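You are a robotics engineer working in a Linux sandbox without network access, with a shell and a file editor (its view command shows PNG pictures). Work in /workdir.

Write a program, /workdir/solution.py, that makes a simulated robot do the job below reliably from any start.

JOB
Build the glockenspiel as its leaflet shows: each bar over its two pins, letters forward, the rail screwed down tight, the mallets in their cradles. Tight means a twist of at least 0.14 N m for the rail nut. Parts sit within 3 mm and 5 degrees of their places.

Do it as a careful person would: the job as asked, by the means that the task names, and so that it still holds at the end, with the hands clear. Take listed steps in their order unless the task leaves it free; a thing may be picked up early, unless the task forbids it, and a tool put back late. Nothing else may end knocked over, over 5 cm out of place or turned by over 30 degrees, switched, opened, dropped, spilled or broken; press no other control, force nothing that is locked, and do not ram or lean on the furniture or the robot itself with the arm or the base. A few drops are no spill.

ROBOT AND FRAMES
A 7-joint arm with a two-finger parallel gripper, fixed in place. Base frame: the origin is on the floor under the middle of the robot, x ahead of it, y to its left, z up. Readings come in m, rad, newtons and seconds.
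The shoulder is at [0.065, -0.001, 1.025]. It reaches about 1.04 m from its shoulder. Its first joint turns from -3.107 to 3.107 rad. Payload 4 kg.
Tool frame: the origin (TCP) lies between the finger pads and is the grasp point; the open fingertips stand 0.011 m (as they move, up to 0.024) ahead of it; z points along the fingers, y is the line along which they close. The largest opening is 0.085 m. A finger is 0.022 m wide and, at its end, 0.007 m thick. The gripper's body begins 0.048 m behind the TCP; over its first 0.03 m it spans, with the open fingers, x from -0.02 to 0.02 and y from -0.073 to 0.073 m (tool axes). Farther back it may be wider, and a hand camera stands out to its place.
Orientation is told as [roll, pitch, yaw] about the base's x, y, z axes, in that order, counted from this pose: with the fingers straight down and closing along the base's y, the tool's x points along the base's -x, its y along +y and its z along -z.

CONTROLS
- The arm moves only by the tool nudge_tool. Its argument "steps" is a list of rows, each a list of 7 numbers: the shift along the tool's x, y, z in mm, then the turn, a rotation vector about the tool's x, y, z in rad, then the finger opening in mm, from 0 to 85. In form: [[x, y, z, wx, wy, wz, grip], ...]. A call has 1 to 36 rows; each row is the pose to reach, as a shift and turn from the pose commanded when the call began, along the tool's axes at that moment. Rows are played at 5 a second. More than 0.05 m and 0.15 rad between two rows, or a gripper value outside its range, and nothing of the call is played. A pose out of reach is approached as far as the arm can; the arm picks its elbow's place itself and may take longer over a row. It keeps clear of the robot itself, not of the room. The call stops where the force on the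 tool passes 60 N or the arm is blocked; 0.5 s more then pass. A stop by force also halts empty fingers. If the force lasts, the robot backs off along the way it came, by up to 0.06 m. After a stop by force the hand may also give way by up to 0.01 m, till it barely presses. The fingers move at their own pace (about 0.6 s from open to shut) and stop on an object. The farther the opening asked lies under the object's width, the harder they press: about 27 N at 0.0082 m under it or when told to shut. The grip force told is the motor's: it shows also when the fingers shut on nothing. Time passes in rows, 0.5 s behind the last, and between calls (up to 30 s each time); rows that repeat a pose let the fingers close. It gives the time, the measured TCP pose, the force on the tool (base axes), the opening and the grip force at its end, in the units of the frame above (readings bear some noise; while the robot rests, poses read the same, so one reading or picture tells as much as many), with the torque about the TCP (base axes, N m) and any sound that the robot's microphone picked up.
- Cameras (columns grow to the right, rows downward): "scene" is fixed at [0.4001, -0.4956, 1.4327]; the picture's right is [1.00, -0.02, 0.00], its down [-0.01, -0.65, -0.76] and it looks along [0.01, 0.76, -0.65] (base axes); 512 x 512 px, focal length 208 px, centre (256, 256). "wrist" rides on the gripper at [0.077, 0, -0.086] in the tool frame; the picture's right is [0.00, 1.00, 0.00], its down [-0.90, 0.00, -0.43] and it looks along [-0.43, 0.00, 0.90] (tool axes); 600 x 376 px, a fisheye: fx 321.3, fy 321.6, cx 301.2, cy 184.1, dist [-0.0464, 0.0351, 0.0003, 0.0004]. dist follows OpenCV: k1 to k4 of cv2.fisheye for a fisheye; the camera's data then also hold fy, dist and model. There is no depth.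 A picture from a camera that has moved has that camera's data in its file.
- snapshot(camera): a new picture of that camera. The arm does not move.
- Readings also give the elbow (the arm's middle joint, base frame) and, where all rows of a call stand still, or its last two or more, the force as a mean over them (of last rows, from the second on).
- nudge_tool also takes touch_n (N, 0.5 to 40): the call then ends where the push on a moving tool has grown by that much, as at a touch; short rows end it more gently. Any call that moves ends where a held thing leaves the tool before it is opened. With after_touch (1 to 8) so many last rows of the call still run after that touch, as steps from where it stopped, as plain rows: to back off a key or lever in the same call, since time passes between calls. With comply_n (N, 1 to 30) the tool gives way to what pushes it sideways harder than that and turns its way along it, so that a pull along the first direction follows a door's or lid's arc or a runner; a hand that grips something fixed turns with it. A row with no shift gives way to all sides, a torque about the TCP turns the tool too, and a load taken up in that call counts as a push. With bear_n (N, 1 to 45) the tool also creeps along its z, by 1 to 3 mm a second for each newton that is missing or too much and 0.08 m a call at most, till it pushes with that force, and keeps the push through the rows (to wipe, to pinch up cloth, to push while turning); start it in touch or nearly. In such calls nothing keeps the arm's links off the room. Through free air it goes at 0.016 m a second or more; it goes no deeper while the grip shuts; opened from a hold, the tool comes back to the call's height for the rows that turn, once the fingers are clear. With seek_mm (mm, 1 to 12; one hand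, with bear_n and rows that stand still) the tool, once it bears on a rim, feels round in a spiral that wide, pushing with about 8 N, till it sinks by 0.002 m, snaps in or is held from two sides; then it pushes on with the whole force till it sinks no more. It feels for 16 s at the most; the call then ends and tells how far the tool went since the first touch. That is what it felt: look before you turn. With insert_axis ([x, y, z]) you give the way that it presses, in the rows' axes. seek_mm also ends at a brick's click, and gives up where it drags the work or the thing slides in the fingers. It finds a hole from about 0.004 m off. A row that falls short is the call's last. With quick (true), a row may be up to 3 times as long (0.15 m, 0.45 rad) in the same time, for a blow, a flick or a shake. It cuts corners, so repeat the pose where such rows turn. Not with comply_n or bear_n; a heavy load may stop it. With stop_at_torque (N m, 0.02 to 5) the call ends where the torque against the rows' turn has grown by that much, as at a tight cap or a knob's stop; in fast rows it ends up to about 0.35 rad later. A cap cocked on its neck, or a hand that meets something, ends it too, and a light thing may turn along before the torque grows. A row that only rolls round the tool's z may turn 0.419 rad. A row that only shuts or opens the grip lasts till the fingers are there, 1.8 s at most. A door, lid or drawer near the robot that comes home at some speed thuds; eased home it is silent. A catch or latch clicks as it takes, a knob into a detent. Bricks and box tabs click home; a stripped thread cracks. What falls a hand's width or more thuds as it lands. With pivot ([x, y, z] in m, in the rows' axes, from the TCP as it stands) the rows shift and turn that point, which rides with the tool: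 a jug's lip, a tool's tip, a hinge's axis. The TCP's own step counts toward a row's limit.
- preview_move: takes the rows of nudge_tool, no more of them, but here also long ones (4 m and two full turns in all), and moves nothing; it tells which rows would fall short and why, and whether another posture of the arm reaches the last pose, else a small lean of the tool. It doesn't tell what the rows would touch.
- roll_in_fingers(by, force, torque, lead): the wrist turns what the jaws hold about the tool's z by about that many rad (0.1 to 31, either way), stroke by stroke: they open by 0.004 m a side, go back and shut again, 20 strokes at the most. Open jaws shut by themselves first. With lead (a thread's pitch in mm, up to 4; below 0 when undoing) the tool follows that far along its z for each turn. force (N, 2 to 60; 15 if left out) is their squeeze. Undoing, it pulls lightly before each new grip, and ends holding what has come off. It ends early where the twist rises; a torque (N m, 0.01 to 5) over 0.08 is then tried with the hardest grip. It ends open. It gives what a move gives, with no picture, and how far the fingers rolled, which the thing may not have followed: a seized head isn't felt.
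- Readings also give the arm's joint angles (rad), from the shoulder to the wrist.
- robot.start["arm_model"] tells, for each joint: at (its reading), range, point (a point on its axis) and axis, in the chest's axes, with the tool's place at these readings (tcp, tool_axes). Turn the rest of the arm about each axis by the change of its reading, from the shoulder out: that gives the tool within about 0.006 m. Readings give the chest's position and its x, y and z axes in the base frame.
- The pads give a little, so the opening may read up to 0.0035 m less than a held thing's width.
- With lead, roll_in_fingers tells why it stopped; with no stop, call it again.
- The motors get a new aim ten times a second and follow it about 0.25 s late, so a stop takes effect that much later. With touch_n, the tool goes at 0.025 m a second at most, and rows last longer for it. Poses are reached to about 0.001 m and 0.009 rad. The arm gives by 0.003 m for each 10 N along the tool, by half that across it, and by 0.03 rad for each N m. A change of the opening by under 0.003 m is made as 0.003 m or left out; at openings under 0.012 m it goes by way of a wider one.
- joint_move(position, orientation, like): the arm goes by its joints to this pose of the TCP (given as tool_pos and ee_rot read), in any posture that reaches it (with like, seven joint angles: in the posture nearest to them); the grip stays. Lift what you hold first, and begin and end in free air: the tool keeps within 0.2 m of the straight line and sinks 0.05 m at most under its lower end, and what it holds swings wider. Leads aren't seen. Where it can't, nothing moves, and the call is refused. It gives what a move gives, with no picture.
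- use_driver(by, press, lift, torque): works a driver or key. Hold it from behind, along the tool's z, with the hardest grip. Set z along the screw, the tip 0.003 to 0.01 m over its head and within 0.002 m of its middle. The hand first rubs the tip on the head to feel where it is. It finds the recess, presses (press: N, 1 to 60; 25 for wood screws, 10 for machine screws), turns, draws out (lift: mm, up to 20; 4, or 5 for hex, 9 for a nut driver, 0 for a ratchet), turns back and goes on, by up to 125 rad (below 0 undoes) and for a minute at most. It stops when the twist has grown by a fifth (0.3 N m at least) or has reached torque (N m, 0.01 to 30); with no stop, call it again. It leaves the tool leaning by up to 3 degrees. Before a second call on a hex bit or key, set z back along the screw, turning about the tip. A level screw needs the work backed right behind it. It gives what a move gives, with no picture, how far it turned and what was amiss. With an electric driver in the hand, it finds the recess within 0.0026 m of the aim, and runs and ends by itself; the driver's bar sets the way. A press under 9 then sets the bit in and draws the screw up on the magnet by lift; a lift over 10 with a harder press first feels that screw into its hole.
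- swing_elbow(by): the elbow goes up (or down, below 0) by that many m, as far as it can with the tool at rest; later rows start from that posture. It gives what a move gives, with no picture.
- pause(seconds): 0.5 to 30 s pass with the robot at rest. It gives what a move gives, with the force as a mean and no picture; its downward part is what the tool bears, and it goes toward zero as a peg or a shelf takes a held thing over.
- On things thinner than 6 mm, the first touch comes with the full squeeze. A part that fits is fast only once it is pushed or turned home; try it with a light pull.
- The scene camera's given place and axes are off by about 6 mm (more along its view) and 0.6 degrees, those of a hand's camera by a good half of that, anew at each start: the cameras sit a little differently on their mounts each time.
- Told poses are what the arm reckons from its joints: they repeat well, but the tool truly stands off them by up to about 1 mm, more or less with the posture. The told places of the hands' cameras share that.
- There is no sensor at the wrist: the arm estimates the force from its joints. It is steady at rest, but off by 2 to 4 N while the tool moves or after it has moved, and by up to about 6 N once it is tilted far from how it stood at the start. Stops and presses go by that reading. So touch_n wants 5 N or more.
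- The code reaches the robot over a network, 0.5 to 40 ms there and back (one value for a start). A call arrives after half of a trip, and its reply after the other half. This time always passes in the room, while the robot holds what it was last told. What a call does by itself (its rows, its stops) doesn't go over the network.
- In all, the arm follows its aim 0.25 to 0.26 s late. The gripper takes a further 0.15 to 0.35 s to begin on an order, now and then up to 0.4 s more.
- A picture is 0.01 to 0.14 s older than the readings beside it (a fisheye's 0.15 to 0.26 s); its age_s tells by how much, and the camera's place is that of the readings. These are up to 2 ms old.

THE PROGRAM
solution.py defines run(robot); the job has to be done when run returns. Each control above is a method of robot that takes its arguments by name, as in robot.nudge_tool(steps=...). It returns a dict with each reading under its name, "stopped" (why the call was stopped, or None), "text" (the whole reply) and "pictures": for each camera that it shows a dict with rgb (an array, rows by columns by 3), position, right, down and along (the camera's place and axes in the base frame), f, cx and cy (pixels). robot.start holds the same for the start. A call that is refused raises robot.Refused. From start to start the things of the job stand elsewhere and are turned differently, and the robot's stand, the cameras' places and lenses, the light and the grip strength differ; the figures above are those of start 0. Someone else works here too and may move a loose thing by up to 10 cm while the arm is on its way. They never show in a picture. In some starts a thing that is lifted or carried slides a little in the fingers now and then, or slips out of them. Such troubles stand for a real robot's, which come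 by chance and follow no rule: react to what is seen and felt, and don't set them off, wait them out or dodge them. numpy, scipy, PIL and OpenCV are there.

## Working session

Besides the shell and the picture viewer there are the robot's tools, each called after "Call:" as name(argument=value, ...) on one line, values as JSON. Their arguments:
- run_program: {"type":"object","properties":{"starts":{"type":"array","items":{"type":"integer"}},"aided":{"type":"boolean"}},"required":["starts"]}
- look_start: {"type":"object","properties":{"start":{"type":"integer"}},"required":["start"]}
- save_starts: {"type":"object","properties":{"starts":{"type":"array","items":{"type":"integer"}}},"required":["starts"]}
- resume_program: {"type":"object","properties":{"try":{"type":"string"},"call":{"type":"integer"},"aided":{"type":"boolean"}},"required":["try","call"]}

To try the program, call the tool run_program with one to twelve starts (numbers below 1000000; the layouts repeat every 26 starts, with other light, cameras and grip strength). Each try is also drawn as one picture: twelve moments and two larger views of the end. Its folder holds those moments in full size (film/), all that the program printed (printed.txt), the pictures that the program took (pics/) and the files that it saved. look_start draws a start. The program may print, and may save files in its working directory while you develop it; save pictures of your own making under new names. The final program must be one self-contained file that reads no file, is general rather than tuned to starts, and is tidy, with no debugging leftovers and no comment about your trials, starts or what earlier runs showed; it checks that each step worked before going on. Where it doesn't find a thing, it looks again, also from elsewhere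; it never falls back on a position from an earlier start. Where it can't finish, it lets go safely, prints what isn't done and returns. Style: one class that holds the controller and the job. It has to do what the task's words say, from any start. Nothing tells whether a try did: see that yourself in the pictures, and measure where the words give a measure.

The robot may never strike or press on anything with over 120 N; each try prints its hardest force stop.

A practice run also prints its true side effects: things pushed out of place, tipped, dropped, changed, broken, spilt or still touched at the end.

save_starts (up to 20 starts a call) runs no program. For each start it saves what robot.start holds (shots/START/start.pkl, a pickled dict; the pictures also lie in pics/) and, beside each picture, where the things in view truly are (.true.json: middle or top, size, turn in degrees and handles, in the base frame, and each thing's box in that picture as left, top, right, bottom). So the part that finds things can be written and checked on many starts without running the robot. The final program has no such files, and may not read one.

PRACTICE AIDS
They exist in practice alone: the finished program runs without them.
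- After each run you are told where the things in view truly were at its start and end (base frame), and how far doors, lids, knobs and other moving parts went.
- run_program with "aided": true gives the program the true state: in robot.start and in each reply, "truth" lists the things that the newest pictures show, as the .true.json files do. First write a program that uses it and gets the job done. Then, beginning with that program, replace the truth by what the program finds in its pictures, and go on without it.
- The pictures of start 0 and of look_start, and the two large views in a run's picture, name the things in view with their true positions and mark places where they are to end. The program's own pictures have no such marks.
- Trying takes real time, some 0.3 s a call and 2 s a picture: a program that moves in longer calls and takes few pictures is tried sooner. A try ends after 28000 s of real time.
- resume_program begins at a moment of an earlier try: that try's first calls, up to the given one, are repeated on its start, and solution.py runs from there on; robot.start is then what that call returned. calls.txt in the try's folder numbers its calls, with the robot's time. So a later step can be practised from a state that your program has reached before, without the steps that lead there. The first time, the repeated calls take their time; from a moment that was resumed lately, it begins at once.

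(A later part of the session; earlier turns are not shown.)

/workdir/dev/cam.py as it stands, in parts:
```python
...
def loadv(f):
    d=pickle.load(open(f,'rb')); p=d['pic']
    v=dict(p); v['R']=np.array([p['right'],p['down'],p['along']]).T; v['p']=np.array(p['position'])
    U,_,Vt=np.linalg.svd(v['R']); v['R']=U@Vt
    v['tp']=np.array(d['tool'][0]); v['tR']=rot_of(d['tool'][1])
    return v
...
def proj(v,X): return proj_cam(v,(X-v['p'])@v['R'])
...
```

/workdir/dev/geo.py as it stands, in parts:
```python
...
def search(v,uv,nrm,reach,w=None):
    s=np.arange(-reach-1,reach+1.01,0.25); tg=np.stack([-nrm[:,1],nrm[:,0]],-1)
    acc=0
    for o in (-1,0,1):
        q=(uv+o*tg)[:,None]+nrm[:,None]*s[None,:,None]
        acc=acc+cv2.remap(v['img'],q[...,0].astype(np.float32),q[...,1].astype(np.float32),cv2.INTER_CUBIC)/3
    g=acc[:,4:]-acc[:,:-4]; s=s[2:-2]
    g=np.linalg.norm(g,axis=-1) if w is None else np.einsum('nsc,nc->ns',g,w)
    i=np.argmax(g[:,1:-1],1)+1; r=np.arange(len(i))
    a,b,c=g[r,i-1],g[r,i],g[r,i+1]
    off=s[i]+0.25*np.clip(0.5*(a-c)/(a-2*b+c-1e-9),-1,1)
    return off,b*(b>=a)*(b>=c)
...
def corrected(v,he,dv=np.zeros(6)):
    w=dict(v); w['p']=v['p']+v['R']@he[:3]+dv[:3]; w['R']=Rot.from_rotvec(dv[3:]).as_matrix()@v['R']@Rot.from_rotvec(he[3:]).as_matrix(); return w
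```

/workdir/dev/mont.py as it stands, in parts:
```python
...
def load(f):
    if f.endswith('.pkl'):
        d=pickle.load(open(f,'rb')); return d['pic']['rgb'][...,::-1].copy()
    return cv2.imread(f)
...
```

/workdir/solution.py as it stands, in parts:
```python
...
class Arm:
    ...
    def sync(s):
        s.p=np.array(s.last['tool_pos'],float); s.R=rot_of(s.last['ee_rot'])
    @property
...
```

View /workdir/v/a.png

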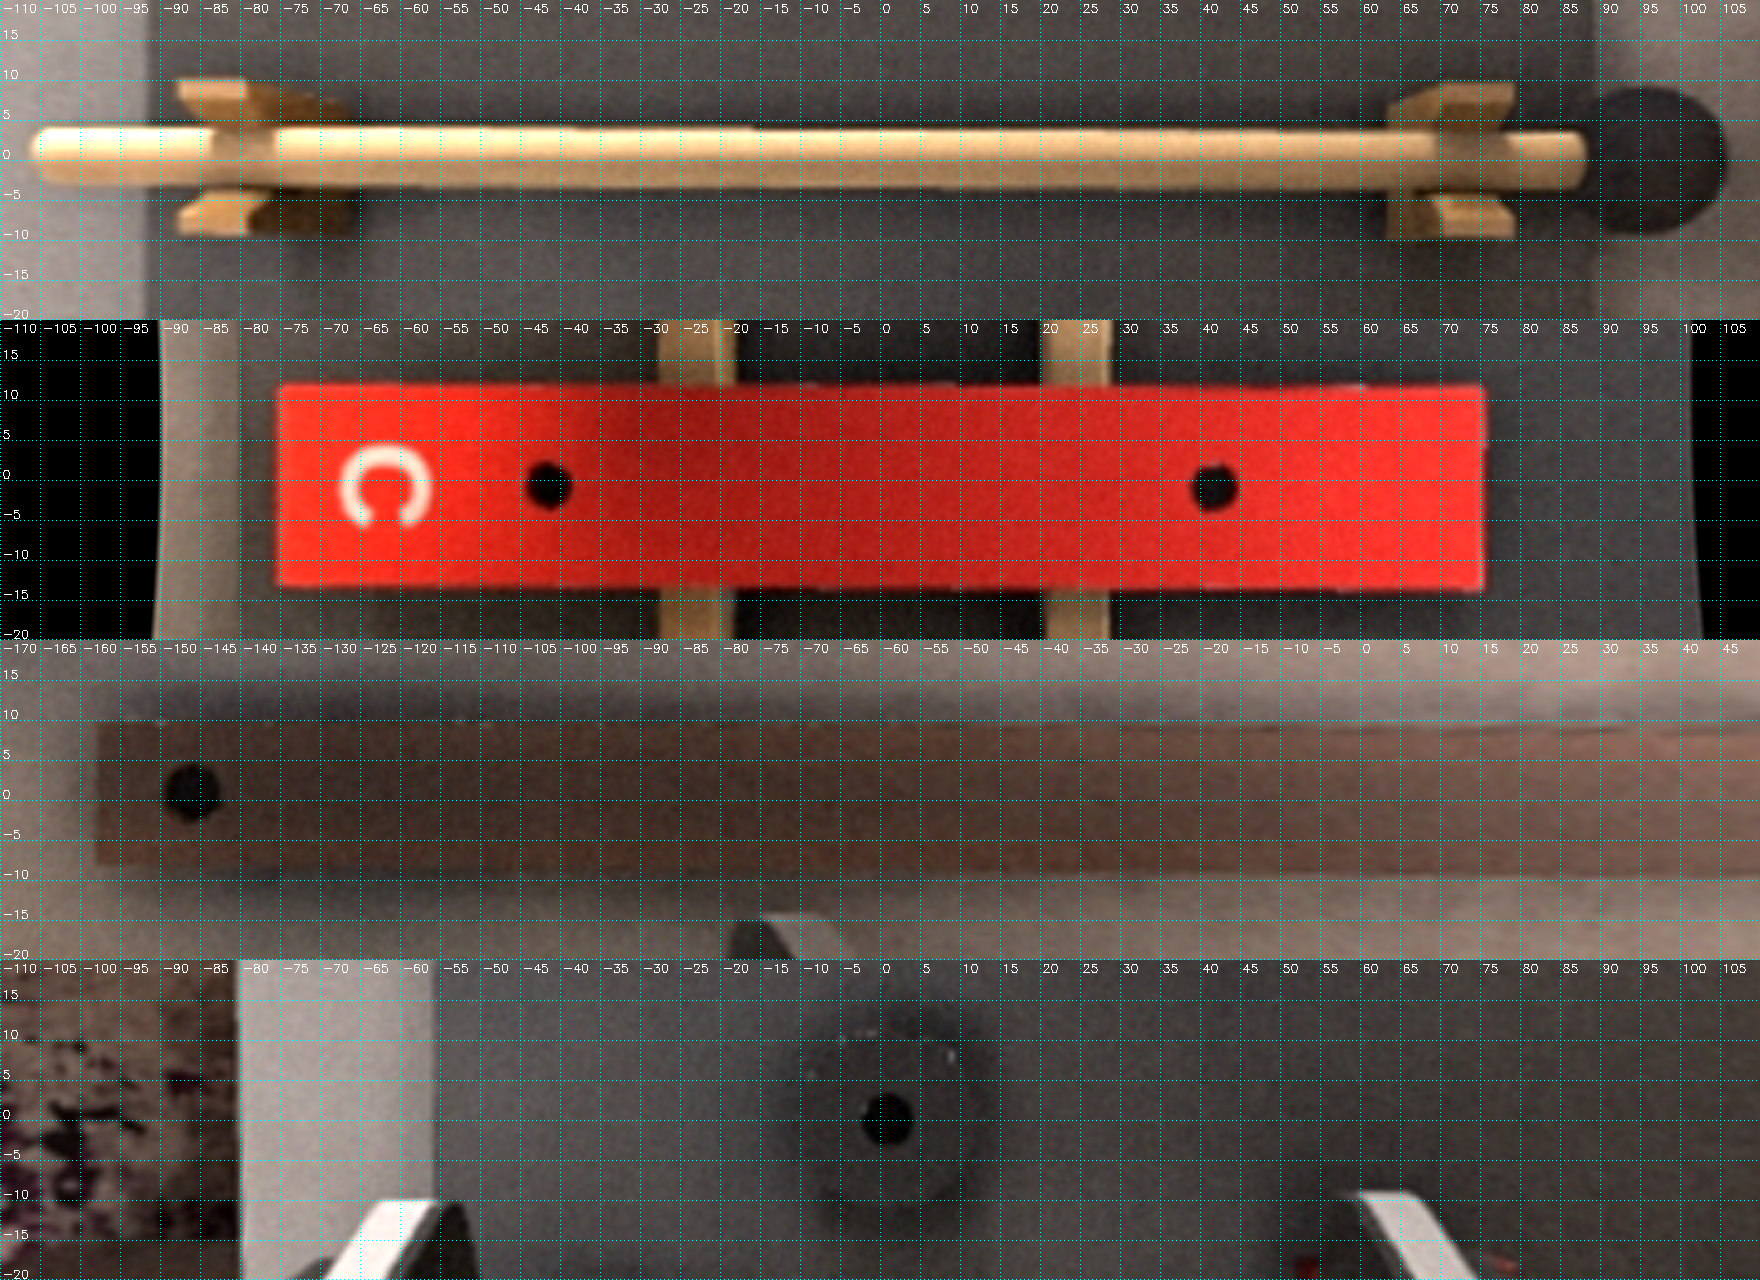

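```bash
cd /workdir/dev
python3 - <<'EOF'
import pickle,numpy as np
from lib0 import *
for s in range(0,26,3):
    d=pickle.load(open(f'../shots/{s}/start.pkl','rb')); p=d['pictures']['wrist']; m=d['arm_model']
    A=np.array(m['tool_axes']).T; tcp=np.array(m['tcp'])+d['chest position']
    R=np.array([p['right'],p['down'],p['along']]).T
    print(s,np.round((p['position']-tcp)@A,4),np.round(Rot.from_matrix(A.T@R).as_euler('xyz'),4),p['f'],p['cx'],p['cy'],p['dist'],p['age_s'],np.round(m['point'][1],4),d['chest position'])
EOF
cat > fing.py <<'EOF'
from geo import *
V,he,g=pickle.load(open('views0.pkl','rb'))
ims=[]
for f,w,tip in [('../runs/005_start0/s14.pkl',85.3,11.3),('../runs/005_start0/g25.pkl',25,24.4),('../runs/005_start0/g40.pkl',40,23),('../runs/005_start0/g10.pkl',10,24.4)]:
    v=corrected(loadv(f),he); im=cv2.resize((255*(v['rgb'][200:,:,::-1]/255)**0.55).astype(np.uint8),None,fx=3,fy=3,interpolation=cv2.INTER_CUBIC)
    for sg in (-1,1):
        for x in (-11,11):
            for y in (w/2,w/2+7):
                for z in (tip,tip-37.5):
                    uv=proj(v,v['tp']+v['tR']@np.array([x,sg*y,z])/1e3); cv2.circle(im,(int((uv[0]*3+1)*16),int(((uv[1]-200)*3+1)*16)),24,(0,255,0),-1,cv2.LINE_AA,4)
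    ims.append(im[:,:960])
cv2.imwrite('../v/a.png',np.vstack([np.hstack(ims[:2]),np.hstack(ims[2:])]))
EOF
python3 fing.py
```

```text
0 [ 0.0764 -0.0001 -0.0865] [-4.4540e-01 -1.2000e-03  1.5701e+00] 321.3 301.2 184.1 [-0.0464  0.0351  0.0003  0.0004] 0.181 [ 0.0653 -0.0008  0.    ] [-0.0002, -0.0, 1.0249]
3 [ 0.0768 -0.     -0.0868] [-4.4380e-01  7.0000e-04  1.5698e+00] 321.3 301.2 184.1 [-0.0464  0.0351  0.0003  0.0004] 0.244 [ 0.058 -0.005  0.   ] [0.0, -0.0, 1.0248]
6 [ 0.077  -0.     -0.0867] [-4.4460e-01  5.0000e-04  1.5724e+00] 321.3 301.2 184.1 [-0.0464  0.0351  0.0003  0.0004] 0.174 [ 0.0616 -0.0051  0.    ] [0.0001, -0.0, 1.0249]
9 [ 0.0766 -0.0001 -0.0866] [-4.444e-01 -3.000e-04  1.572e+00] 321.3 301.2 184.1 [-0.0464  0.0351  0.0003  0.0004] 0.197 [ 0.0648 -0.0025  0.    ] [-0.0, 0.0, 1.025]
12 [ 0.0767  0.0001 -0.0867] [-4.4520e-01  9.0000e-04  1.5692e+00] 321.3 301.2 184.1 [-0.0464  0.0351  0.0003  0.0004] 0.171 [0.0643 0.0032 0.    ] [0.0, 0.0, 1.0248]
15 [ 0.077   0.0001 -0.0868] [-4.4460e-01 -1.0000e-03  1.5705e+00] 321.3 301.2 184.1 [-0.0464  0.0351  0.0003  0.0004] 0.178 [ 0.0649 -0.0021  0.    ] [-0.0, -0.0, 1.0247]
18 [ 0.0767  0.0002 -0.0865] [-4.4590e-01 -1.0000e-03  1.5706e+00] 321.3 301.2 184.1 [-0.0464  0.0351  0.0003  0.0004] 0.169 [ 0.0638 -0.0038  0.    ] [-0.0, -0.0001, 1.0248]
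21 [ 0.0768 -0.0003 -0.0865] [-4.4620e-01 -4.0000e-04  1.5716e+00] 321.3 301.2 184.1 [-0.0464  0.0351  0.0003  0.0004] 0.193 [ 0.0633 -0.0042  0.    ] [0.0002, -0.0, 1.0249]
24 [ 0.0766 -0.0003 -0.0866] [-4.4560e-01 -1.0000e-03  1.5712e+00] 321.3 301.2 184.1 [-0.0464  0.0351  0.0003  0.0004] 0.177 [ 0.0624 -0.0048  0.    ] [-0.0001, -0.0, 1.0248]
```

View /workdir/v/a.png

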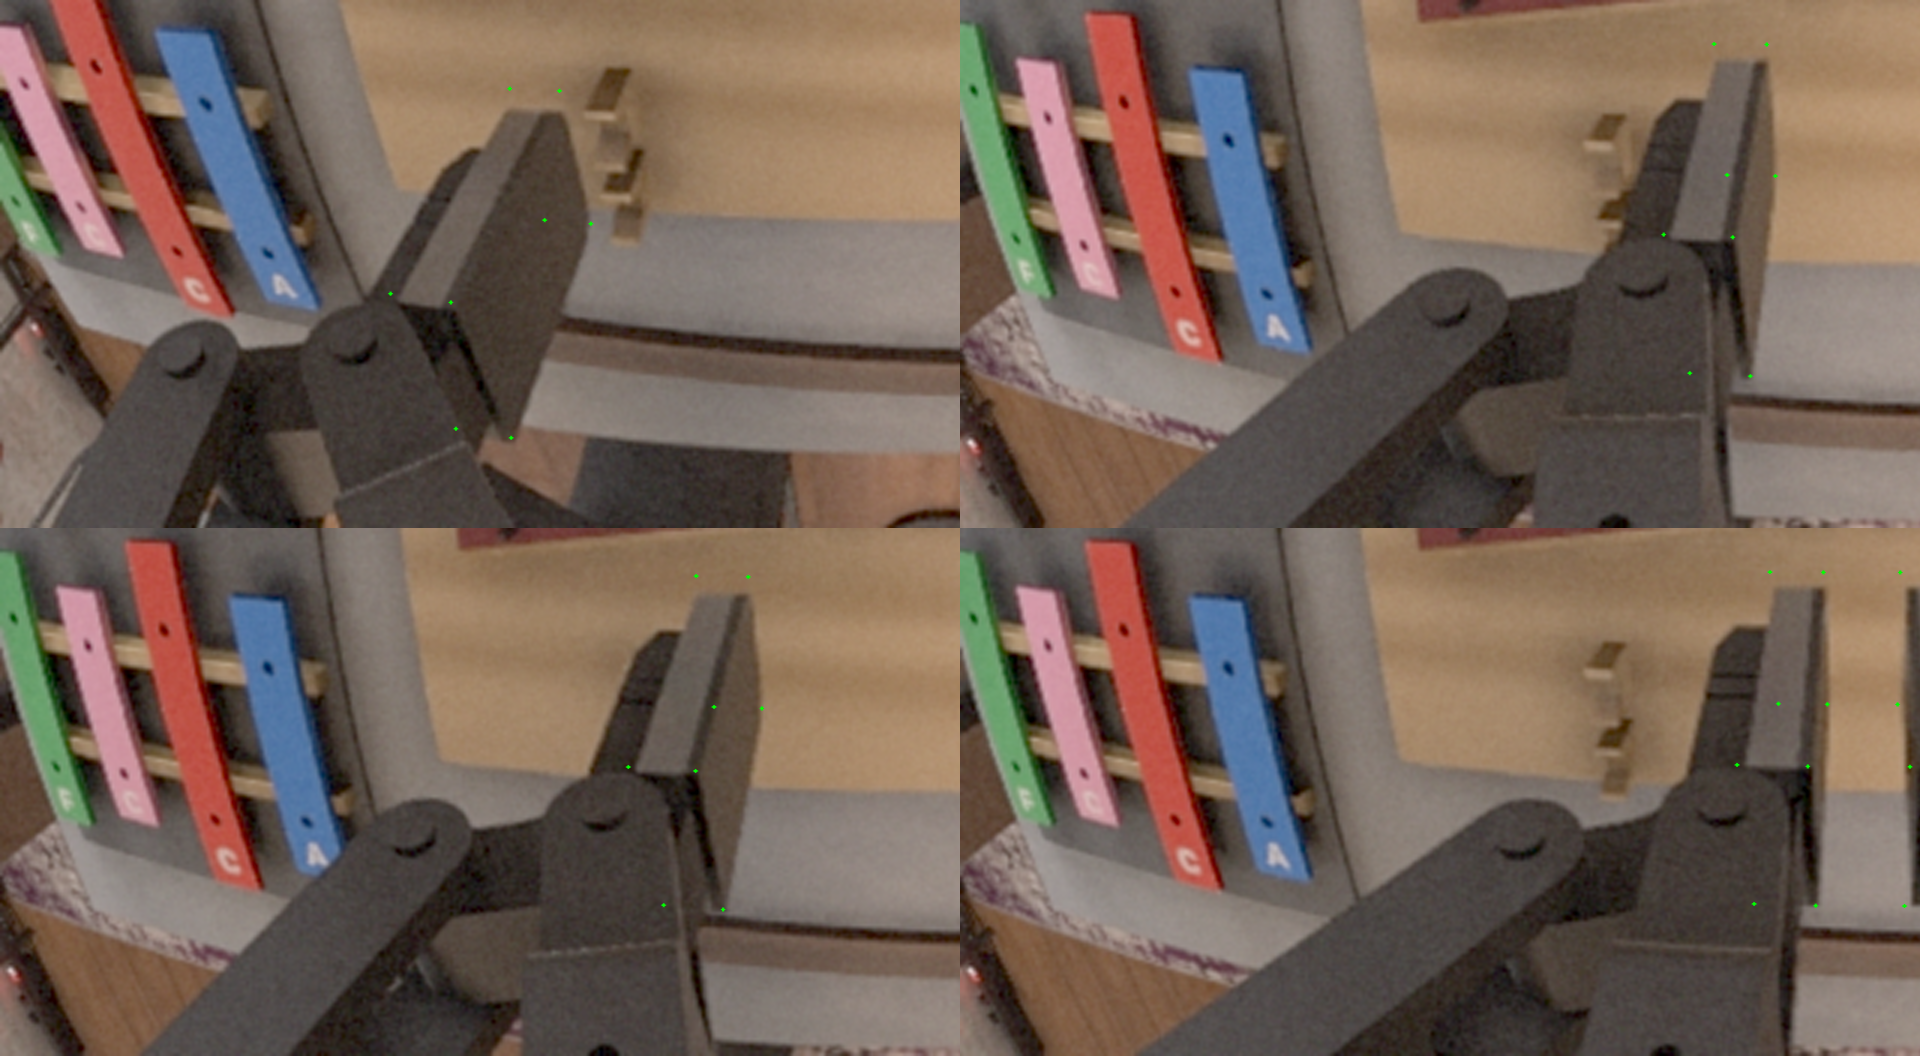

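```bash
cd /workdir/dev && cat > p0_head.py <<'EOF'
"""Builds the glockenspiel: eight bars, the keeper rail, two nuts and two mallets.

Poses are 4 x 4 matrices in the base frame, lengths are metres. The axes of the instrument's
frame stand on the table under its middle: x runs from the long bars to the short ones, y from
the mallets to the rail. Parts are found as outlines in the pictures of the hand's camera, and
each is aimed from a picture that shows it in the fingers together with its place.
"""
import cv2
import numpy as np
from scipy import ndimage
from scipy.spatial.transform import Rotation

MM = 1e-3
UP = np.array([0.0, 0.0, 1.0])

# The kit. Bars are listed in the leaflet's order.
BAR_NAMES = ['red', 'orange', 'yellow', 'green', 'teal', 'blue', 'purple', 'pink']
BAR_HUES = np.array([2.0, 24.0, 46.0, 128.0, 177.0, 218.0, 275.0, 333.0])
BAR_LENGTHS = 0.15 * 2 ** (-np.array([0, 2, 4, 5, 7, 9, 11, 12]) / 24)
BAR_WIDTH, BAR_HEIGHT, BAR_HOLE = 25 * MM, 5 * MM, 2.85 * MM
NODE = 0.276                      # a bar's holes lie this share of its length from its middle
PIN_X = (31 * np.arange(8) - 108.5) * MM
ROW_Y, FELT_Z, PIN_Z = 67.5 * MM, 32 * MM, 42 * MM
PLATE = np.array([159.7, 107.15, 12]) * MM
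STUD_X, COLLAR_Z, STUD_Z = 146 * MM, 43 * MM, 62 * MM
RAIL_HALF, RAIL_HOLE = np.array([158, 9, 4]) * MM, 3.5 * MM
NUT_RADIUS, NUT_HEIGHT, NUT_BORE = 10 * MM, 12 * MM, 3.2 * MM
SHAFT_RADIUS, TAIL_X, HEAD_X, HEAD_RADIUS = 3.5 * MM, -100 * MM, 98 * MM, 9.5 * MM
CRADLE_Y, CRADLE_Z = (-65.5 * MM, -91.5 * MM), 25.5 * MM
MAT_Z, SLAT_Z, REST_MALLET_Z = 5 * MM, 15 * MM, 22 * MM
TABLE_Z = 0.725                   # first guess of a table's height; it is measured

# The hand.
WRIST_TO_TCP, ARM_LENGTH = 0.3095, 0.735
MOUNT_PLACE, MOUNT_ANGLES = (0.0768, 0.0, -0.0866), (-0.445, 0.0, np.pi / 2)
PAD_HALF, PAD_THICKNESS = 11 * MM, 7 * MM


def pose(place=(0, 0, 0), turn=(0, 0, 0)):
    """A pose from a place and a rotation vector or matrix."""
    out = np.eye(4)
    out[:3, :3] = turn if np.ndim(turn) == 2 else Rotation.from_rotvec(turn).as_matrix()
    out[:3, 3] = place
    return out


def flat(place, yaw=0.0):
    return pose(place, (0, 0, yaw))


def inv(a):
    return pose(-a[:3, 3] @ a[:3, :3], a[:3, :3].T)


def apply(a, points):
    return np.asarray(points) @ a[:3, :3].T + a[:3, 3]


def shifted(a, by):
    return pose(a[:3, 3] + by, a[:3, :3])


def rotvec(a):
    return Rotation.from_matrix(a[:3, :3]).as_rotvec()


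def gap(a, b):
    """The distance and the angle between two poses."""
    d = inv(a) @ b
    return np.linalg.norm(d[:3, 3]), np.linalg.norm(rotvec(d))


def blend(a, b, share):
    d = inv(a) @ b
    return a @ pose(d[:3, 3] * share, rotvec(d) * share)


def yaw_of(a):
    return np.arctan2(a[1, 0], a[0, 0])


def tilt_of(a):
    return np.arccos(np.clip(abs(a[2, 2]), 0, 1))


def wrap(angle):
    return (angle + np.pi) % (2 * np.pi) - np.pi


def unit(v):
    v = np.asarray(v, float)
    return v / (np.linalg.norm(v, axis=-1, keepdims=True) + 1e-12)


def hand(place, heading, lean=0.0):
    """A tool pose with the camera on the side `heading` and the fingers leaning that way."""
    ahead = np.array([np.cos(heading), np.sin(heading), 0.0])
    x = np.cos(lean) * ahead + np.sin(lean) * UP
    z = np.sin(lean) * ahead - np.cos(lean) * UP
    return pose(place, np.column_stack([x, np.cross(z, x), z]))


def tip_length(opening):
    """How far the fingertips stand ahead of the TCP at an opening."""
    return np.interp(opening / MM, [0, 12, 25, 35, 45, 60, 85], [24.2, 24.6, 24.2, 23.4, 22.2, 19.1, 11.3]) * MM


# Outlines are rows of: point, tangent, outward direction, colour change going outward (0: any).

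def marks(points, tangents, outward, tint=(0, 0, 0)):
    return np.hstack(np.broadcast_arrays(np.atleast_2d(points), tangents, outward, np.asarray(tint, float)))


def line(a, b, outward, tint=(0, 0, 0), step=4 * MM, least=6):
    a, b = np.asarray(a, float), np.asarray(b, float)
    length = np.linalg.norm(b - a)
    spare = min(1.5 * MM / length, 0.3)
    share = np.linspace(spare, 1 - spare, max(least, int(length / step)))[:, None]
    return marks(a + share * (b - a), unit(b - a), unit(outward), tint)


def ring(centre, radius, tint=(0, 0, 0), angles=np.arange(12) * np.pi / 6):
    out = np.column_stack([np.cos(angles), np.sin(angles), 0 * angles])
    return marks(np.asarray(centre) + radius * out, np.cross(UP, out), out, tint)


def box_outline(eye, place, half, tint=(0, 0, 0), step=4 * MM):
    """The silhouette of a box with the pose `place`, as seen from `eye`."""
    eye, axes, rows = apply(inv(place), eye), np.eye(3), []
    for along, i, j in ((0, 1, 2), (1, 0, 2), (2, 0, 1)):
        for si in (-1, 1):
            for sj in (-1, 1):
                if (si * eye[i] > half[i]) != (sj * eye[j] > half[j]) and half[along] > 3 * MM:
                    middle = si * half[i] * axes[i] + sj * half[j] * axes[j]
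                    ends = apply(place, [middle - half[along] * axes[along], middle + half[along] * axes[along]])
                    rows.append(line(*ends, place[:3, :3] @ (si * axes[i] + sj * axes[j]), tint, step))
    return np.vstack(rows)


def rod_outline(eye, a, b, radius, tint=(0, 0, 0), least=3):
    a, b = np.asarray(a, float), np.asarray(b, float)
    side = unit(np.cross(b - a, eye - a))
    return np.vstack([line(a + s * radius * side, b + s * radius * side, s * side, tint, least=least) for s in (-1, 1)])


def ball_outline(eye, centre, radius, away, tint=(0, 0, 0), spread=1.2, count=7):
    """The part of a ball's silhouette that faces `away`."""
    sight = unit(np.asarray(centre) - eye)
    side = unit(np.cross(sight, away))
    angles = np.linspace(-spread, spread, count)[:, None]
    out = np.cos(angles) * np.cross(side, sight) + np.sin(angles) * side
    return marks(centre + radius * out, np.cross(sight, out), out, tint)


def post_outline(eye, foot, radius, height, tint=(0, 0, 0), top=None, count=7):
    """An upright cylinder: the near rim of its foot, its sides and a 'round' or 'flat' top."""
    foot = np.asarray(foot, float)
    arc = np.arctan2(*(eye - foot)[1::-1]) + np.linspace(-1.3, 1.3, count)
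    rows = [ring(foot, radius, tint, arc), rod_outline(eye, foot, foot + height * UP, radius, tint, least=2)]
    if top == 'round':
        rows.append(ball_outline(eye, foot + height * UP, radius, UP, tint, count=count))
    elif top == 'flat':
        rows.append(ring(foot + height * UP, radius, tint, arc + np.pi))
    return np.vstack(rows)


def frame_outline(eye):
    rows = [box_outline(eye, flat((0, ROW_Y, FELT_Z - 0.65 * MM)), np.array([125.85, 4.92, 0.65]) * MM, (0.3, 1, 0)),
            box_outline(eye, flat((0, -2.57 * MM, FELT_Z - 0.65 * MM), 0.1138), np.array([128.65, 5.87, 0.65]) * MM,
                        (0.3, 1, 0)),
            box_outline(eye, flat((0, 0, PLATE[2] / 2)), PLATE * (1, 1, 0.5), (-0.7, 0, 0.7))]
    for x, length in zip(PIN_X, BAR_LENGTHS):
        for y in (ROW_Y, ROW_Y - 2 * NODE * length):
            rows.append(post_outline(eye, (x, y, FELT_Z + 0.6 * MM), 2 * MM, 7.25 * MM, (1, 0, 0), 'round', 4))
    for x in (-STUD_X, STUD_X):
        rows.append(post_outline(eye, (x, ROW_Y, 30.8 * MM), 6.65 * MM, 12 * MM, (-0.3, -0.3, 1)))
    return np.vstack(rows)


def bar_outline(eye, index):
    """A bar has its origin in its middle and its letter at the end toward -x."""
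    length = BAR_LENGTHS[index]
    top = np.sign(eye[2]) * BAR_HEIGHT / 2
    holes = [ring((s * NODE * length, 0, top), BAR_HOLE) for s in (-1, 1)]
    return np.vstack([box_outline(eye, pose(), np.array([length, BAR_WIDTH, BAR_HEIGHT]) / 2, step=2.5 * MM)] + holes)


def rail_outline(eye):
    holes = [ring((s * STUD_X, 0, RAIL_HALF[2]), RAIL_HOLE) for s in (-1, 1)]
    return np.vstack([box_outline(eye, pose(), RAIL_HALF)] + holes)


def nut_outline(eye):
    return np.vstack([post_outline(eye, (0, 0, -NUT_HEIGHT / 2), NUT_RADIUS, NUT_HEIGHT, top='flat', count=12),
                      ring((0, 0, NUT_HEIGHT / 2), NUT_BORE, (0.6, 0.6, 0.6), np.arange(20) * np.pi / 10)])


def mallet_outline(eye):
    axis = np.array([1.0, 0, 0])
    neck = (HEAD_X - HEAD_RADIUS + 0.6 * MM) * axis
    return np.vstack([rod_outline(eye, TAIL_X * axis, neck, SHAFT_RADIUS),
                      ball_outline(eye, HEAD_X * axis, HEAD_RADIUS, axis, spread=2.3, count=24),
                      ball_outline(eye, (TAIL_X + SHAFT_RADIUS) * axis, SHAFT_RADIUS, -axis, spread=0.5, count=4)])


def box_points(half, step):
    """Points along the edges of a box."""
    rows = []
    for along, i, j in ((0, 1, 2), (1, 0, 2), (2, 0, 1)):
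        run = np.linspace(-1, 1, max(2, int(2 * half[along] / step) + 2))
        for si in (-1, 1):
            for sj in (-1, 1):
                edge = np.zeros((len(run), 3))
                edge[:, along], edge[:, i], edge[:, j] = run, si, sj
                rows.append(edge * half)
    return np.vstack(rows)


def span(low, high):
    """A box, as pose and half sizes, from two corners in millimetres."""
    low, high = np.array(low) * MM, np.array(high) * MM
    return pose((low + high) / 2), np.abs(high - low) / 2


def finger_boxes(opening):
    """Boxes round the pads, fingers, knuckles and palm, in the tool's axes."""
    w, tip, boxes = opening / 2 / MM, tip_length(opening) / MM, [span((-22, -73, -80), (22, 73, -48))]
    for s in (-1, 1):
        boxes += [span((-11, s * w, tip - 38), (11, s * (w + 7), tip)),
                  span((-8, s * (w + 7), tip - 40), (8, s * (w + 13), tip - 3)),
                  span((-19, s * (w + 1), -60), (19, s * (w + 34), tip - 41))]
    return boxes


EOF
cat > p1_motion.py <<'EOF'
class Builder:
    """The controller of the arm, its sight, and the job."""

    def __init__(self, robot):
        self.robot = robot
        self.reading = robot.start
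        self.aim = self.tool                  # the pose that the arm was last told to hold
        self.opening = min(self.reading['width'], 0.085)
        arm = robot.start['arm_model']
        self.shoulder = np.array(robot.start['chest position']) + [*arm['point'][0][:2], arm['point'][1][2]]
        self.mount = pose(MOUNT_PLACE, Rotation.from_euler('xyz', MOUNT_ANGLES).as_matrix())
        self.trim = pose()                    # the camera's true pose in its told pose
        self.frame = None

    # ---------------------------------------------------------------- moving

    @property
    def tool(self):
        turn = Rotation.from_euler('xyz', self.reading['ee_rot']).as_matrix() @ np.diag([-1.0, 1.0, -1.0])
        return pose(self.reading['tool_pos'], turn)

    def stretch(self, tool):
        """The distance from the shoulder to the wrist that a tool pose needs."""
        return np.linalg.norm(tool[:3, 3] - WRIST_TO_TCP * tool[:3, 2] - self.shoulder)

    def bearing(self, place):
        return np.arctan2(place[1] - self.shoulder[1], place[0] - self.shoulder[0])

    def play(self, poses, opening=None, **options):
        """Goes through poses, one a row. Returns why the arm stopped early, if it did."""
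        if opening is not None:
            self.opening = opening
        for first in range(0, len(poses), 36):
            part, start = poses[first:first + 36], self.aim
            rows = [[*(d[:3, 3] / MM).tolist(), *rotvec(d).tolist(), float(self.opening / MM)]
                    for d in (inv(start) @ p for p in part)]
            self.reading = self.robot.nudge_tool(steps=rows, **options)
            distance, angle = gap(part[-1], self.tool)
            if self.reading['stopped'] or distance > 2.5 * MM or angle > 0.025:
                self.aim = self.tool
                return self.reading['stopped'] or 'fell short'
            self.aim = part[-1]
        return None

    @staticmethod
    def rows(a, b, step=0.04, turn=0.12):
        distance, angle = gap(a, b)
        count = int(max(1, np.ceil(distance / step), np.ceil(angle / turn)))
        return [blend(a, b, k / count) for k in range(1, count + 1)]

    def move(self, *targets, opening=None, step=0.04, rest=1, **options):
        """Goes straight from pose to pose."""
        poses = [self.aim]
        for target in targets:
            poses += self.rows(poses[-1], target, step, min(0.12, 4 * step))
        return self.play(poses[1:] + poses[-1:] * rest, opening, **options)

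    def set_fingers(self, opening):
        self.play([self.aim] * 4, opening)

    # ---------------------------------------------------------------- seeing

    def view_of(self, picture):
        axes = Rotation.from_matrix(np.column_stack([picture[k] for k in ('right', 'down', 'along')])).as_matrix()
        told = pose(picture['position'], axes)
        return dict(picture, image=np.asarray(picture['rgb'], np.float32), told=told, camera=told @ self.trim,
                    tool=told @ inv(self.mount), opening=self.reading['width'])

    def look(self):
        return self.view_of(self.robot.snapshot(camera='wrist')['pictures']['wrist'])

    @staticmethod
    def project(view, points):
        q = apply(inv(view['camera']), points)
        radius = np.hypot(q[..., 0], q[..., 1]) + 1e-12
        if 'dist' in view:
            angle = np.minimum(np.arctan2(radius, q[..., 2]), 1.6)
            scale = angle * np.polyval([*view['dist'][::-1], 1], angle ** 2) / radius
        else:
            scale = 1 / np.maximum(q[..., 2], 1e-3)
        return np.stack([view['f'] * scale * q[..., 0] + view['cx'],
                         view.get('fy', view['f']) * scale * q[..., 1] + view['cy']], -1)

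    def free_mask(self, view, hidden=()):
        """Where the picture shows neither the gripper nor one of the hidden boxes."""
        mask = np.zeros(view['image'].shape[:2], np.uint8)
        mask[3:-3, 3:-3] = 1
        boxes = list(hidden)
        if 'dist' in view:
            boxes += [(view['tool'] @ place, half) for place, half in finger_boxes(view['opening'])]
        for place, half in boxes:
            points = apply(place, box_points(half, 0.02))
            pixels = self.project(view, points).astype(np.float32)
            hull = np.round(cv2.convexHull(pixels) * 4).astype(np.int32)
            cv2.fillConvexPoly(mask, hull, 0, shift=2)
            cv2.polylines(mask, [hull], True, 0, 5, shift=2)
        return mask

    @staticmethod
    def sample(image, pixels, mode=cv2.INTER_LINEAR):
        grid = np.ascontiguousarray(pixels, np.float32)
        out = cv2.remap(image, grid if grid.ndim == 3 else grid[:, None], None, mode)
        return out if grid.ndim == 3 else out[:, 0]

    def edges(self, view, outline, place, reach, mask):
        """Seeks each point of an outline within `reach` pixels across its edge.

        Returns the points, the pixels that each moves outward for a metre along the base's
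        axes, the pixels by which its edge lies farther out, and the edge's contrast.
        """
        rows = outline(apply(inv(place), view['camera'][:3, 3]))
        points = apply(place, rows[:, :3])
        pixels = self.project(view, points)
        seen = self.sample(mask, pixels, cv2.INTER_NEAREST) > 0
        if not seen.any():
            return np.zeros((0, 3)), np.zeros((0, 3)), np.zeros(0), np.zeros(0)
        rows, points, pixels = rows[seen], points[seen], pixels[seen]
        slopes = np.stack([self.project(view, points + 1e-5 * axis) - pixels for axis in np.eye(3)], -1) / 1e-5
        along = unit(np.einsum('nij,nj->ni', slopes, rows[:, 3:6] @ place[:3, :3].T))
        across = along[:, ::-1] * (1, -1)
        across *= np.sign(np.einsum('ni,nij,nj->n', across, slopes, rows[:, 6:9] @ place[:3, :3].T))[:, None]
        steps = np.arange(-reach - 1, reach + 1.01, 0.25)
        run = pixels[:, None] + steps[None, :, None] * across[:, None]
        profile = sum(self.sample(view['image'], run + s * along[:, None], cv2.INTER_CUBIC) for s in (-0.8, 0, 0.8)) / 3
        change, steps, tint = profile[:, 6:] - profile[:, :-6], steps[3:-3], rows[:, 9:]
        contrast = np.where(tint.any(1)[:, None], np.einsum('nsc,nc->ns', change, tint), np.linalg.norm(change, axis=2))
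        before, here, after = contrast[:, :-2], contrast[:, 1:-1], contrast[:, 2:]
        peaks = np.where((here > before) & (here >= after), here, 0)
        best = np.arange(len(rows)), np.argmax(peaks * np.exp(-0.5 * (steps[1:-1] / reach) ** 2), 1)
        bend = np.minimum(before[best] - 2 * here[best] + after[best], -1e-6)
        offset = steps[1:-1][best[1]] + 0.25 * np.clip(0.5 * (before[best] - after[best]) / bend, -0.5, 0.5)
        return points, np.einsum('ni,nij->nj', across, slopes), offset, np.maximum(peaks[best], 0)

    @staticmethod
    def weights(offset, contrast, reach):
        """Faint edges and outliers count for less."""
        return contrast ** 2 / (contrast ** 2 + 64) / (1 + (offset / max(0.5, reach / 3)) ** 2) ** 2 / 0.5 ** 2

    def fit(self, views, outline, place, slack, reaches=(8, 5, 3, 2, 1.5), hidden=()):
        """Fits a thing's pose to its edges. `slack` is how far the pose may be off, along and
        about the thing's own axes. Returns the pose and the share of its outline that was found."""
        masks = [self.free_mask(view, hidden) for view in views]
        start, prior = place, np.diag(1 / np.maximum(slack, 1e-6) ** 2)
        for reach in reaches:
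            found = [self.edges(view, outline, place, reach, mask) for view, mask in zip(views, masks)]
            points, slopes, offset, contrast = (np.concatenate(part) for part in zip(*found))
            if len(points) < 12:
                return place, 0.0
            jacobian = np.hstack([slopes @ place[:3, :3], np.cross(points - place[:3, 3], slopes) @ place[:3, :3]])
            drift = inv(start) @ place
            step = np.zeros(6)
            for widen in (4, 2, 1, 1):
                weighted = jacobian.T * self.weights(offset - jacobian @ step, contrast, reach * widen)
                step = np.linalg.solve(weighted @ jacobian + prior,
                                       weighted @ offset - prior @ np.r_[drift[:3, 3], rotvec(drift)])
            place = place @ pose(step[:3], step[3:])
        return place, float(np.mean((np.abs(offset - jacobian @ step) < 0.8) & (contrast > 5)))

EOF
cat > dbg.py <<'EOF'


import pickle, time
def fmt(a):
    e=Rotation.from_matrix(a[:3,:3]).as_euler('xyz')
    return f"{np.round(a[:3,3]*1e3,2)} {np.round(np.degrees(e),2)}"
def draw(b,view,things,scale=2):
    im=cv2.resize((255*(view['image'][...,::-1]/255)**0.7).astype(np.uint8),None,fx=scale,fy=scale,interpolation=cv2.INTER_CUBIC)
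    for outline,place in things:
        P=apply(place,outline(apply(inv(place),view['camera'][:3,3]))[:,:3])
        for u in b.project(view,P):
            u=(u+.5)*scale-.5
            if abs(u).max()<5000: cv2.circle(im,(int(u[0]*16),int(u[1]*16)),12,(0,255,0),-1,cv2.LINE_AA,4)
    return im
def state(b,tag=''):
    r=b.reading
    print(tag,'t',r['time_s'],'tool',fmt(inv(b.frame)@b.tool) if b.frame is not None else r['tool_pos'],'F',r.get('mean force',r['ft_force']),'T',r['ft_torque'],'w',r['width'],r['gripper_force'],(r['stopped'] or '')[:90],[l for l in r['text'].split('\n') if ':' not in l or l.startswith(('sound','heard','roll'))])
EOF
cat > exp0.py <<'EOF'
HE=pose(np.array([0.65,0.29,3.59])*MM,np.array([2.03,-6.16,-0.65])*MM)
S3=np.array([5*MM,5*MM,1*MM,0.003,0.003,0.1])
def grip_pose(point,heading,lean,opening):
    # lowest pad corner at point
    T=hand((0,0,0),heading,lean); c=np.array([-PAD_HALF*np.clip(lean/0.3,0,1),0,tip_length(opening)])
    T[:3,3]=np.array(point)-T[:3,:3]@c
    T[2,3]+=point[2]-min(apply(T,[[s*PAD_HALF,0,tip_length(opening)] for s in (-1,1)])[:,2])
    return T
def setup(robot):
    b=Builder(robot); b.trim=HE; b.frame=flat((0.5691,0.3044,0.7245),np.radians(-45.46)); return b
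def do_bar(b,i,xy,yaw,lean,depth=0.0):
    F=b.frame; H=yaw_of(F)+np.pi/2
    B=flat((*xy,0.7245+SLAT_Z+BAR_HEIGHT/2),np.radians(yaw+90)); ol=lambda e:bar_outline(e,i)
    G=grip_pose(B[:3,3]-UP*(BAR_HEIGHT/2+depth),yaw_of(B),lean,0.025)
    hi=lambda T:pose((*T[:2,3],0.83),T[:3,:3])
    b.move(hi(b.aim),hi(G),shifted(G,UP*0.03),opening=0.037,rest=2); v=b.look()
    B,q=b.fit([v],ol,B,S3); print('bar',i,fmt(B),q)
    G=grip_pose(B[:3,3]-UP*(BAR_HEIGHT/2+depth),yaw_of(B),lean,0.025)
    b.move(G,step=0.008); state(b,'at'); b.set_fingers(0.0165); state(b,'gripped')
    held=inv(b.tool)@B
    goal=F@flat((PIN_X[i],ROW_Y-NODE*BAR_LENGTHS[i],FELT_Z+BAR_HEIGHT/2),np.pi/2)
    T=shifted(goal,UP*0.014)@inv(held)
    b.move(hi(b.aim),hi(T),T,step=0.025,rest=2); state(b,'hover'); v=b.look()
    B2,q=b.fit([v],ol,v['tool']@held,np.array([3*MM,3*MM,3*MM,0.01,0.1,0.05]))
    hid=[(B2,np.array([BAR_LENGTHS[i],BAR_WIDTH,BAR_HEIGHT])/2)]+[(F@flat((PIN_X[k],ROW_Y-NODE*BAR_LENGTHS[k],FELT_Z+BAR_HEIGHT/2),np.pi/2),np.array([BAR_LENGTHS[k],BAR_WIDTH,BAR_HEIGHT])/2) for k in range(i)]
    F2,q2=b.fit([v],frame_outline,F,np.array([2*MM,2*MM,1*MM,0.002,0.002,0.02]),hidden=hid)
    print('in hand moved',fmt(inv(v['tool']@held)@B2),q,'frame',fmt(inv(F)@F2),q2)
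    cv2.imwrite(f'hover{i}.png',draw(b,v,[(ol,B2),(frame_outline,F2)]))
    held=inv(b.tool)@B2
    goal=F2@inv(F)@goal
    b.move(shifted(goal,UP*0.012)@inv(held),step=0.004); print('err',fmt(inv(goal)@b.tool@held))
    b.move(shifted(goal,UP*(0.0058+depth))@inv(held),step=0.0015,touch_n=5,rest=2); state(b,'down'); print('err',fmt(inv(goal)@b.tool@held))
    b.set_fingers(0.031); state(b,'open'); b.move(shifted(b.aim,UP*0.02),step=0.01,rest=2)
    v=b.look(); B3,q=b.fit([v],ol,goal,np.array([3*MM,3*MM,3*MM,0.02,0.1,0.05])); print('placed',fmt(inv(goal)@B3),q)
    cv2.imwrite(f'placed{i}.png',draw(b,v,[(ol,B3)]))
BARS=[((0.301,0.427),-46),((0.763,-0.037),-41),((0.645,0.065),-41),((0.229,0.502),-46),((0.684,0.031),-41),((0.337,0.389),-46),((0.724,-0.003),-41),((0.265,0.465),-46)]
EOF
cat > exp1.py <<'EOF'
def run(robot):
    b=setup(robot); F=b.frame; H=yaw_of(F)+np.pi/2
    b.reading=robot.joint_move(position=list(apply(F,(0,-0.08,0.3))),orientation=[0,0,H-np.pi],like=[0.5,0.6,0,1.3,0,1.3,0.3]); b.aim=b.tool
    for lean in (0,0.2,0.44,0.85):
        G=grip_pose(apply(F,(0,-0.06,0.012)),H,lean,0.025)
        b.move(shifted(G,UP*0.03),shifted(G,UP*0.004),opening=0.025,rest=2); b.move(shifted(G,-UP*0.008),step=0.001,touch_n=5); state(b,'touch'); print(lean,(b.tool[2,3]-G[2,3])*1e3)
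        b.move(shifted(G,UP*0.03))
    for i,lean in enumerate([0,0.3,0,0.44,0.2,0,0.44,0]):
        do_bar(b,i,*BARS[i],lean)
EOF
cat p0_head.py p1_motion.py dbg.py exp0.py exp1.py > ../solution.py
```

```text
(no output)
```

Call:
run_program(starts=[0])

```text
start 0: the program ran to its end; ended at 166 s after 101 calls; force stops 0; side effects: none; picture: runs/007_start0/film.png
truly, at the start (base frame, m): glockenspiel frame middle [0.569, 0.305, 0.756], turned -45.0 degrees; tone bar middle [0.301, 0.427, 0.742], turned -46.0 degrees; tone bar middle [0.763, -0.037, 0.742], turned -41.0 degrees; tone bar middle [0.645, 0.065, 0.742], turned -41.0 degrees; tone bar middle [0.229, 0.502, 0.742], turned -46.0 degrees; tone bar middle [0.684, 0.031, 0.742], turned -41.0 degrees; tone bar middle [0.337, 0.389, 0.742], turned -46.0 degrees; tone bar middle [0.724, -0.003, 0.742], turned -41.0 degrees; tone bar middle [0.265, 0.465, 0.742], turned -46.0 degrees; keeper rail middle [0.43, 0.184, 0.729], turned -48.0 degrees; mallet middle [0.416, 0.568, 0.744], turned -46.0 degrees; mallet middle [0.825, 0.148, 0.744], turned -41.0 degrees; rail nut middle [0.323, 0.537, 0.736], turned -44.0 degrees; c six piano key middle [0.086, 0.676, 0.794], turned to -0.0 degrees (shut 0.0, open 3.0); b five piano key middle [0.064, 0.684, 0.794], turned to -0.0 degrees (shut 0.0, open 3.0); a five piano key middle [0.047, 0.702, 0.794], turned to -0.0 degrees (shut 0.0, open 3.0)
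truly, at the end (base frame, m): glockenspiel frame middle [0.569, 0.305, 0.756], turned -45.0 degrees; tone bar middle [0.511, 0.401, 0.759], turned -45.0 degrees; tone bar middle [0.535, 0.38, 0.759], turned -45.0 degrees; tone bar middle [0.558, 0.36, 0.759], turned -45.0 degrees; tone bar middle [0.58, 0.339, 0.759], turned -45.0 degrees; tone bar middle [0.604, 0.318, 0.759], turned -46.0 degrees; tone bar middle [0.626, 0.297, 0.759], turned -45.0 degrees; tone bar middle [0.651, 0.276, 0.759], turned -46.0 degrees; tone bar middle [0.672, 0.255, 0.759], turned -45.0 degrees; keeper rail middle [0.43, 0.184, 0.729], turned -48.0 degrees; mallet middle [0.416, 0.568, 0.744], turned -46.0 degrees; mallet middle [0.825, 0.148, 0.744], turned -41.0 degrees; rail nut middle [0.323, 0.537, 0.736], turned -44.0 degrees; glockenspiel leaflet middle [0.751, 0.436, 0.858], turned -45.0 degrees; parts rest middle [0.743, 0.06, 0.738], turned -41.0 degrees; patch lead middle [0.949, -0.057, 0.728]
truly, parts that move: c six piano key turns from 0 (shut) to 3 (open) degrees: -0 at the start, -0 to -0 on the way, -0 at the end; b five piano key turns from 0 (shut) to 3 (open) degrees: -0 at the start, -0 to -0 on the way, -0 at the end; a five piano key turns from 0 (shut) to 3 (open) degrees: -0 at the start, -0 to -0 on the way, -0 at the end; a sharp five piano key turns from 0 (shut) to 3 (open) degrees: -0 at the start, -0 to -0 on the way, -0 at the end
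06 -0.08 -0.01] 0.8734177215189873 frame [-0.08 -0.04  0.51] [-0.01  0.07 -0.06] 0.9571428571428572
err [-0.72  0.52 12.58] [ 0.04 -0.12  0.14]
down t 126.3 tool [45.4  34.45 63.4 ] [-179.71    0.     90.13] F [1.65, 1.97, 1.77] T [-0.43, 0.22, -0.16] w 0.0247 26.5  []
err [-0.37  0.58  5.78] [ 0.04 -0.12  0.14]
open t 128.1 tool [45.47 34.52 63.5 ] [-179.71    0.     90.13] F [1.53, 2.04, 1.93] T [-0.43, 0.24, -0.14] w 0.0307 0.0  []
placed [-0.35  0.24 -0.12] [ 0.16 -0.5   0.33] 0.9485294117647058
bar 6 [723.46  -3.   743.89] [ 0.000e+00 -2.000e-02  4.916e+01] 0.9175257731958762
at t 134.1 tool [ 326.7  -105.99   42.9 ] [-179.71  -25.32   94.48] F [1.9, 0.3, 3.5] T [-0.2, 0.18, 0.03] w 0.0369 0.1  []
gripped t 135.8 tool [ 326.7  -105.99   43.2 ] [-179.83  -25.32   94.54] F [2.2, 1.39, 3.55] T [-0.41, 0.26, -0.02] w 0.0247 21.1  []
hover t 140.2 tool [76.36 36.96 72.4 ] [-179.6   -25.27   89.84] F [1.36, 1.57, 2.38] T [-0.53, 0.39, 0.02] w 0.0247 21.7  []
in hand moved [0.02 0.62 1.76] [0.15 4.13 0.4 ] 0.98 frame [0.2  0.38 0.28] [0.01 0.03 0.09] 0.9708029197080292
err [-0.46  0.58 12.21] [0.13 0.2  0.19]
down t 143.9 tool [77.36 35.69 62.1 ] [-179.77  -29.28   89.67] F [1.7, 1.9, 3.87] T [-0.52, 0.46, 0.01] w 0.0247 21.1  []
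err [-0.1   0.2   5.61] [0.08 0.2  0.16]
open t 145.6 tool [77.5 35.7 62.1] [-179.89  -29.28   89.67] F [3.08, 1.02, 2.38] T [-0.45, 0.29, -0.07] w 0.0307 0.0  []
placed [ 0.21 -0.06  2.42] [-0.17  1.1  -0.54] 0.9883720930232558
bar 7 [265.2  463.49 742.01] [ 1.000e-02 -3.000e-02  4.371e+01] 0.984375
at t 152.3 tool [-327.26 -105.87   39.5 ] [ 1.800e+02 -1.100e-01  8.915e+01] F [-0.6, 0.6, 0.6] T [-0.17, -0.22, 0.01] w 0.0372 0.0  []
gripped t 154.0 tool [-327.26 -105.87   39.6 ] [ 1.800e+02 -1.100e-01  8.915e+01] F [-0.67, 0.55, 0.86] T [-0.15, -0.24, -0.02] w 0.0247 21.6  []
hover t 159.7 tool [107.89  36.93  70.5 ] [-179.83    0.     90.07] F [1.56, 0.85, 0.45] T [-0.26, 0.17, -0.06] w 0.0247 21.1  []
in hand moved [-0.6   0.66  0.07] [ 0.   -1.47 -0.17] 0.8289473684210527 frame [-0.29 -0.17 -0.11] [-0.02 -0.01 -0.07] 0.9051724137931034
err [-0.65  0.66 12.19] [ 0.19 -0.19  0.04]
down t 162.9 tool [107.89  37.64  62.  ] [-179.77    1.09   90.07] F [1.21, 0.78, 0.23] T [-0.27, 0.1, -0.08] w 0.0247 21.4  []
err [-0.39  0.45  5.79] [ 0.19 -0.3   0.04]
open t 164.6 tool [107.89  37.64  62.1 ] [-179.77    1.09   90.07] F [1.2, 0.77, 0.55] T [-0.29, 0.14, -0.05] w 0.0312 0.1  []
placed [ 0.8  -0.11  1.27] [ 0.25 -0.78  0.05] 0.9765625
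```

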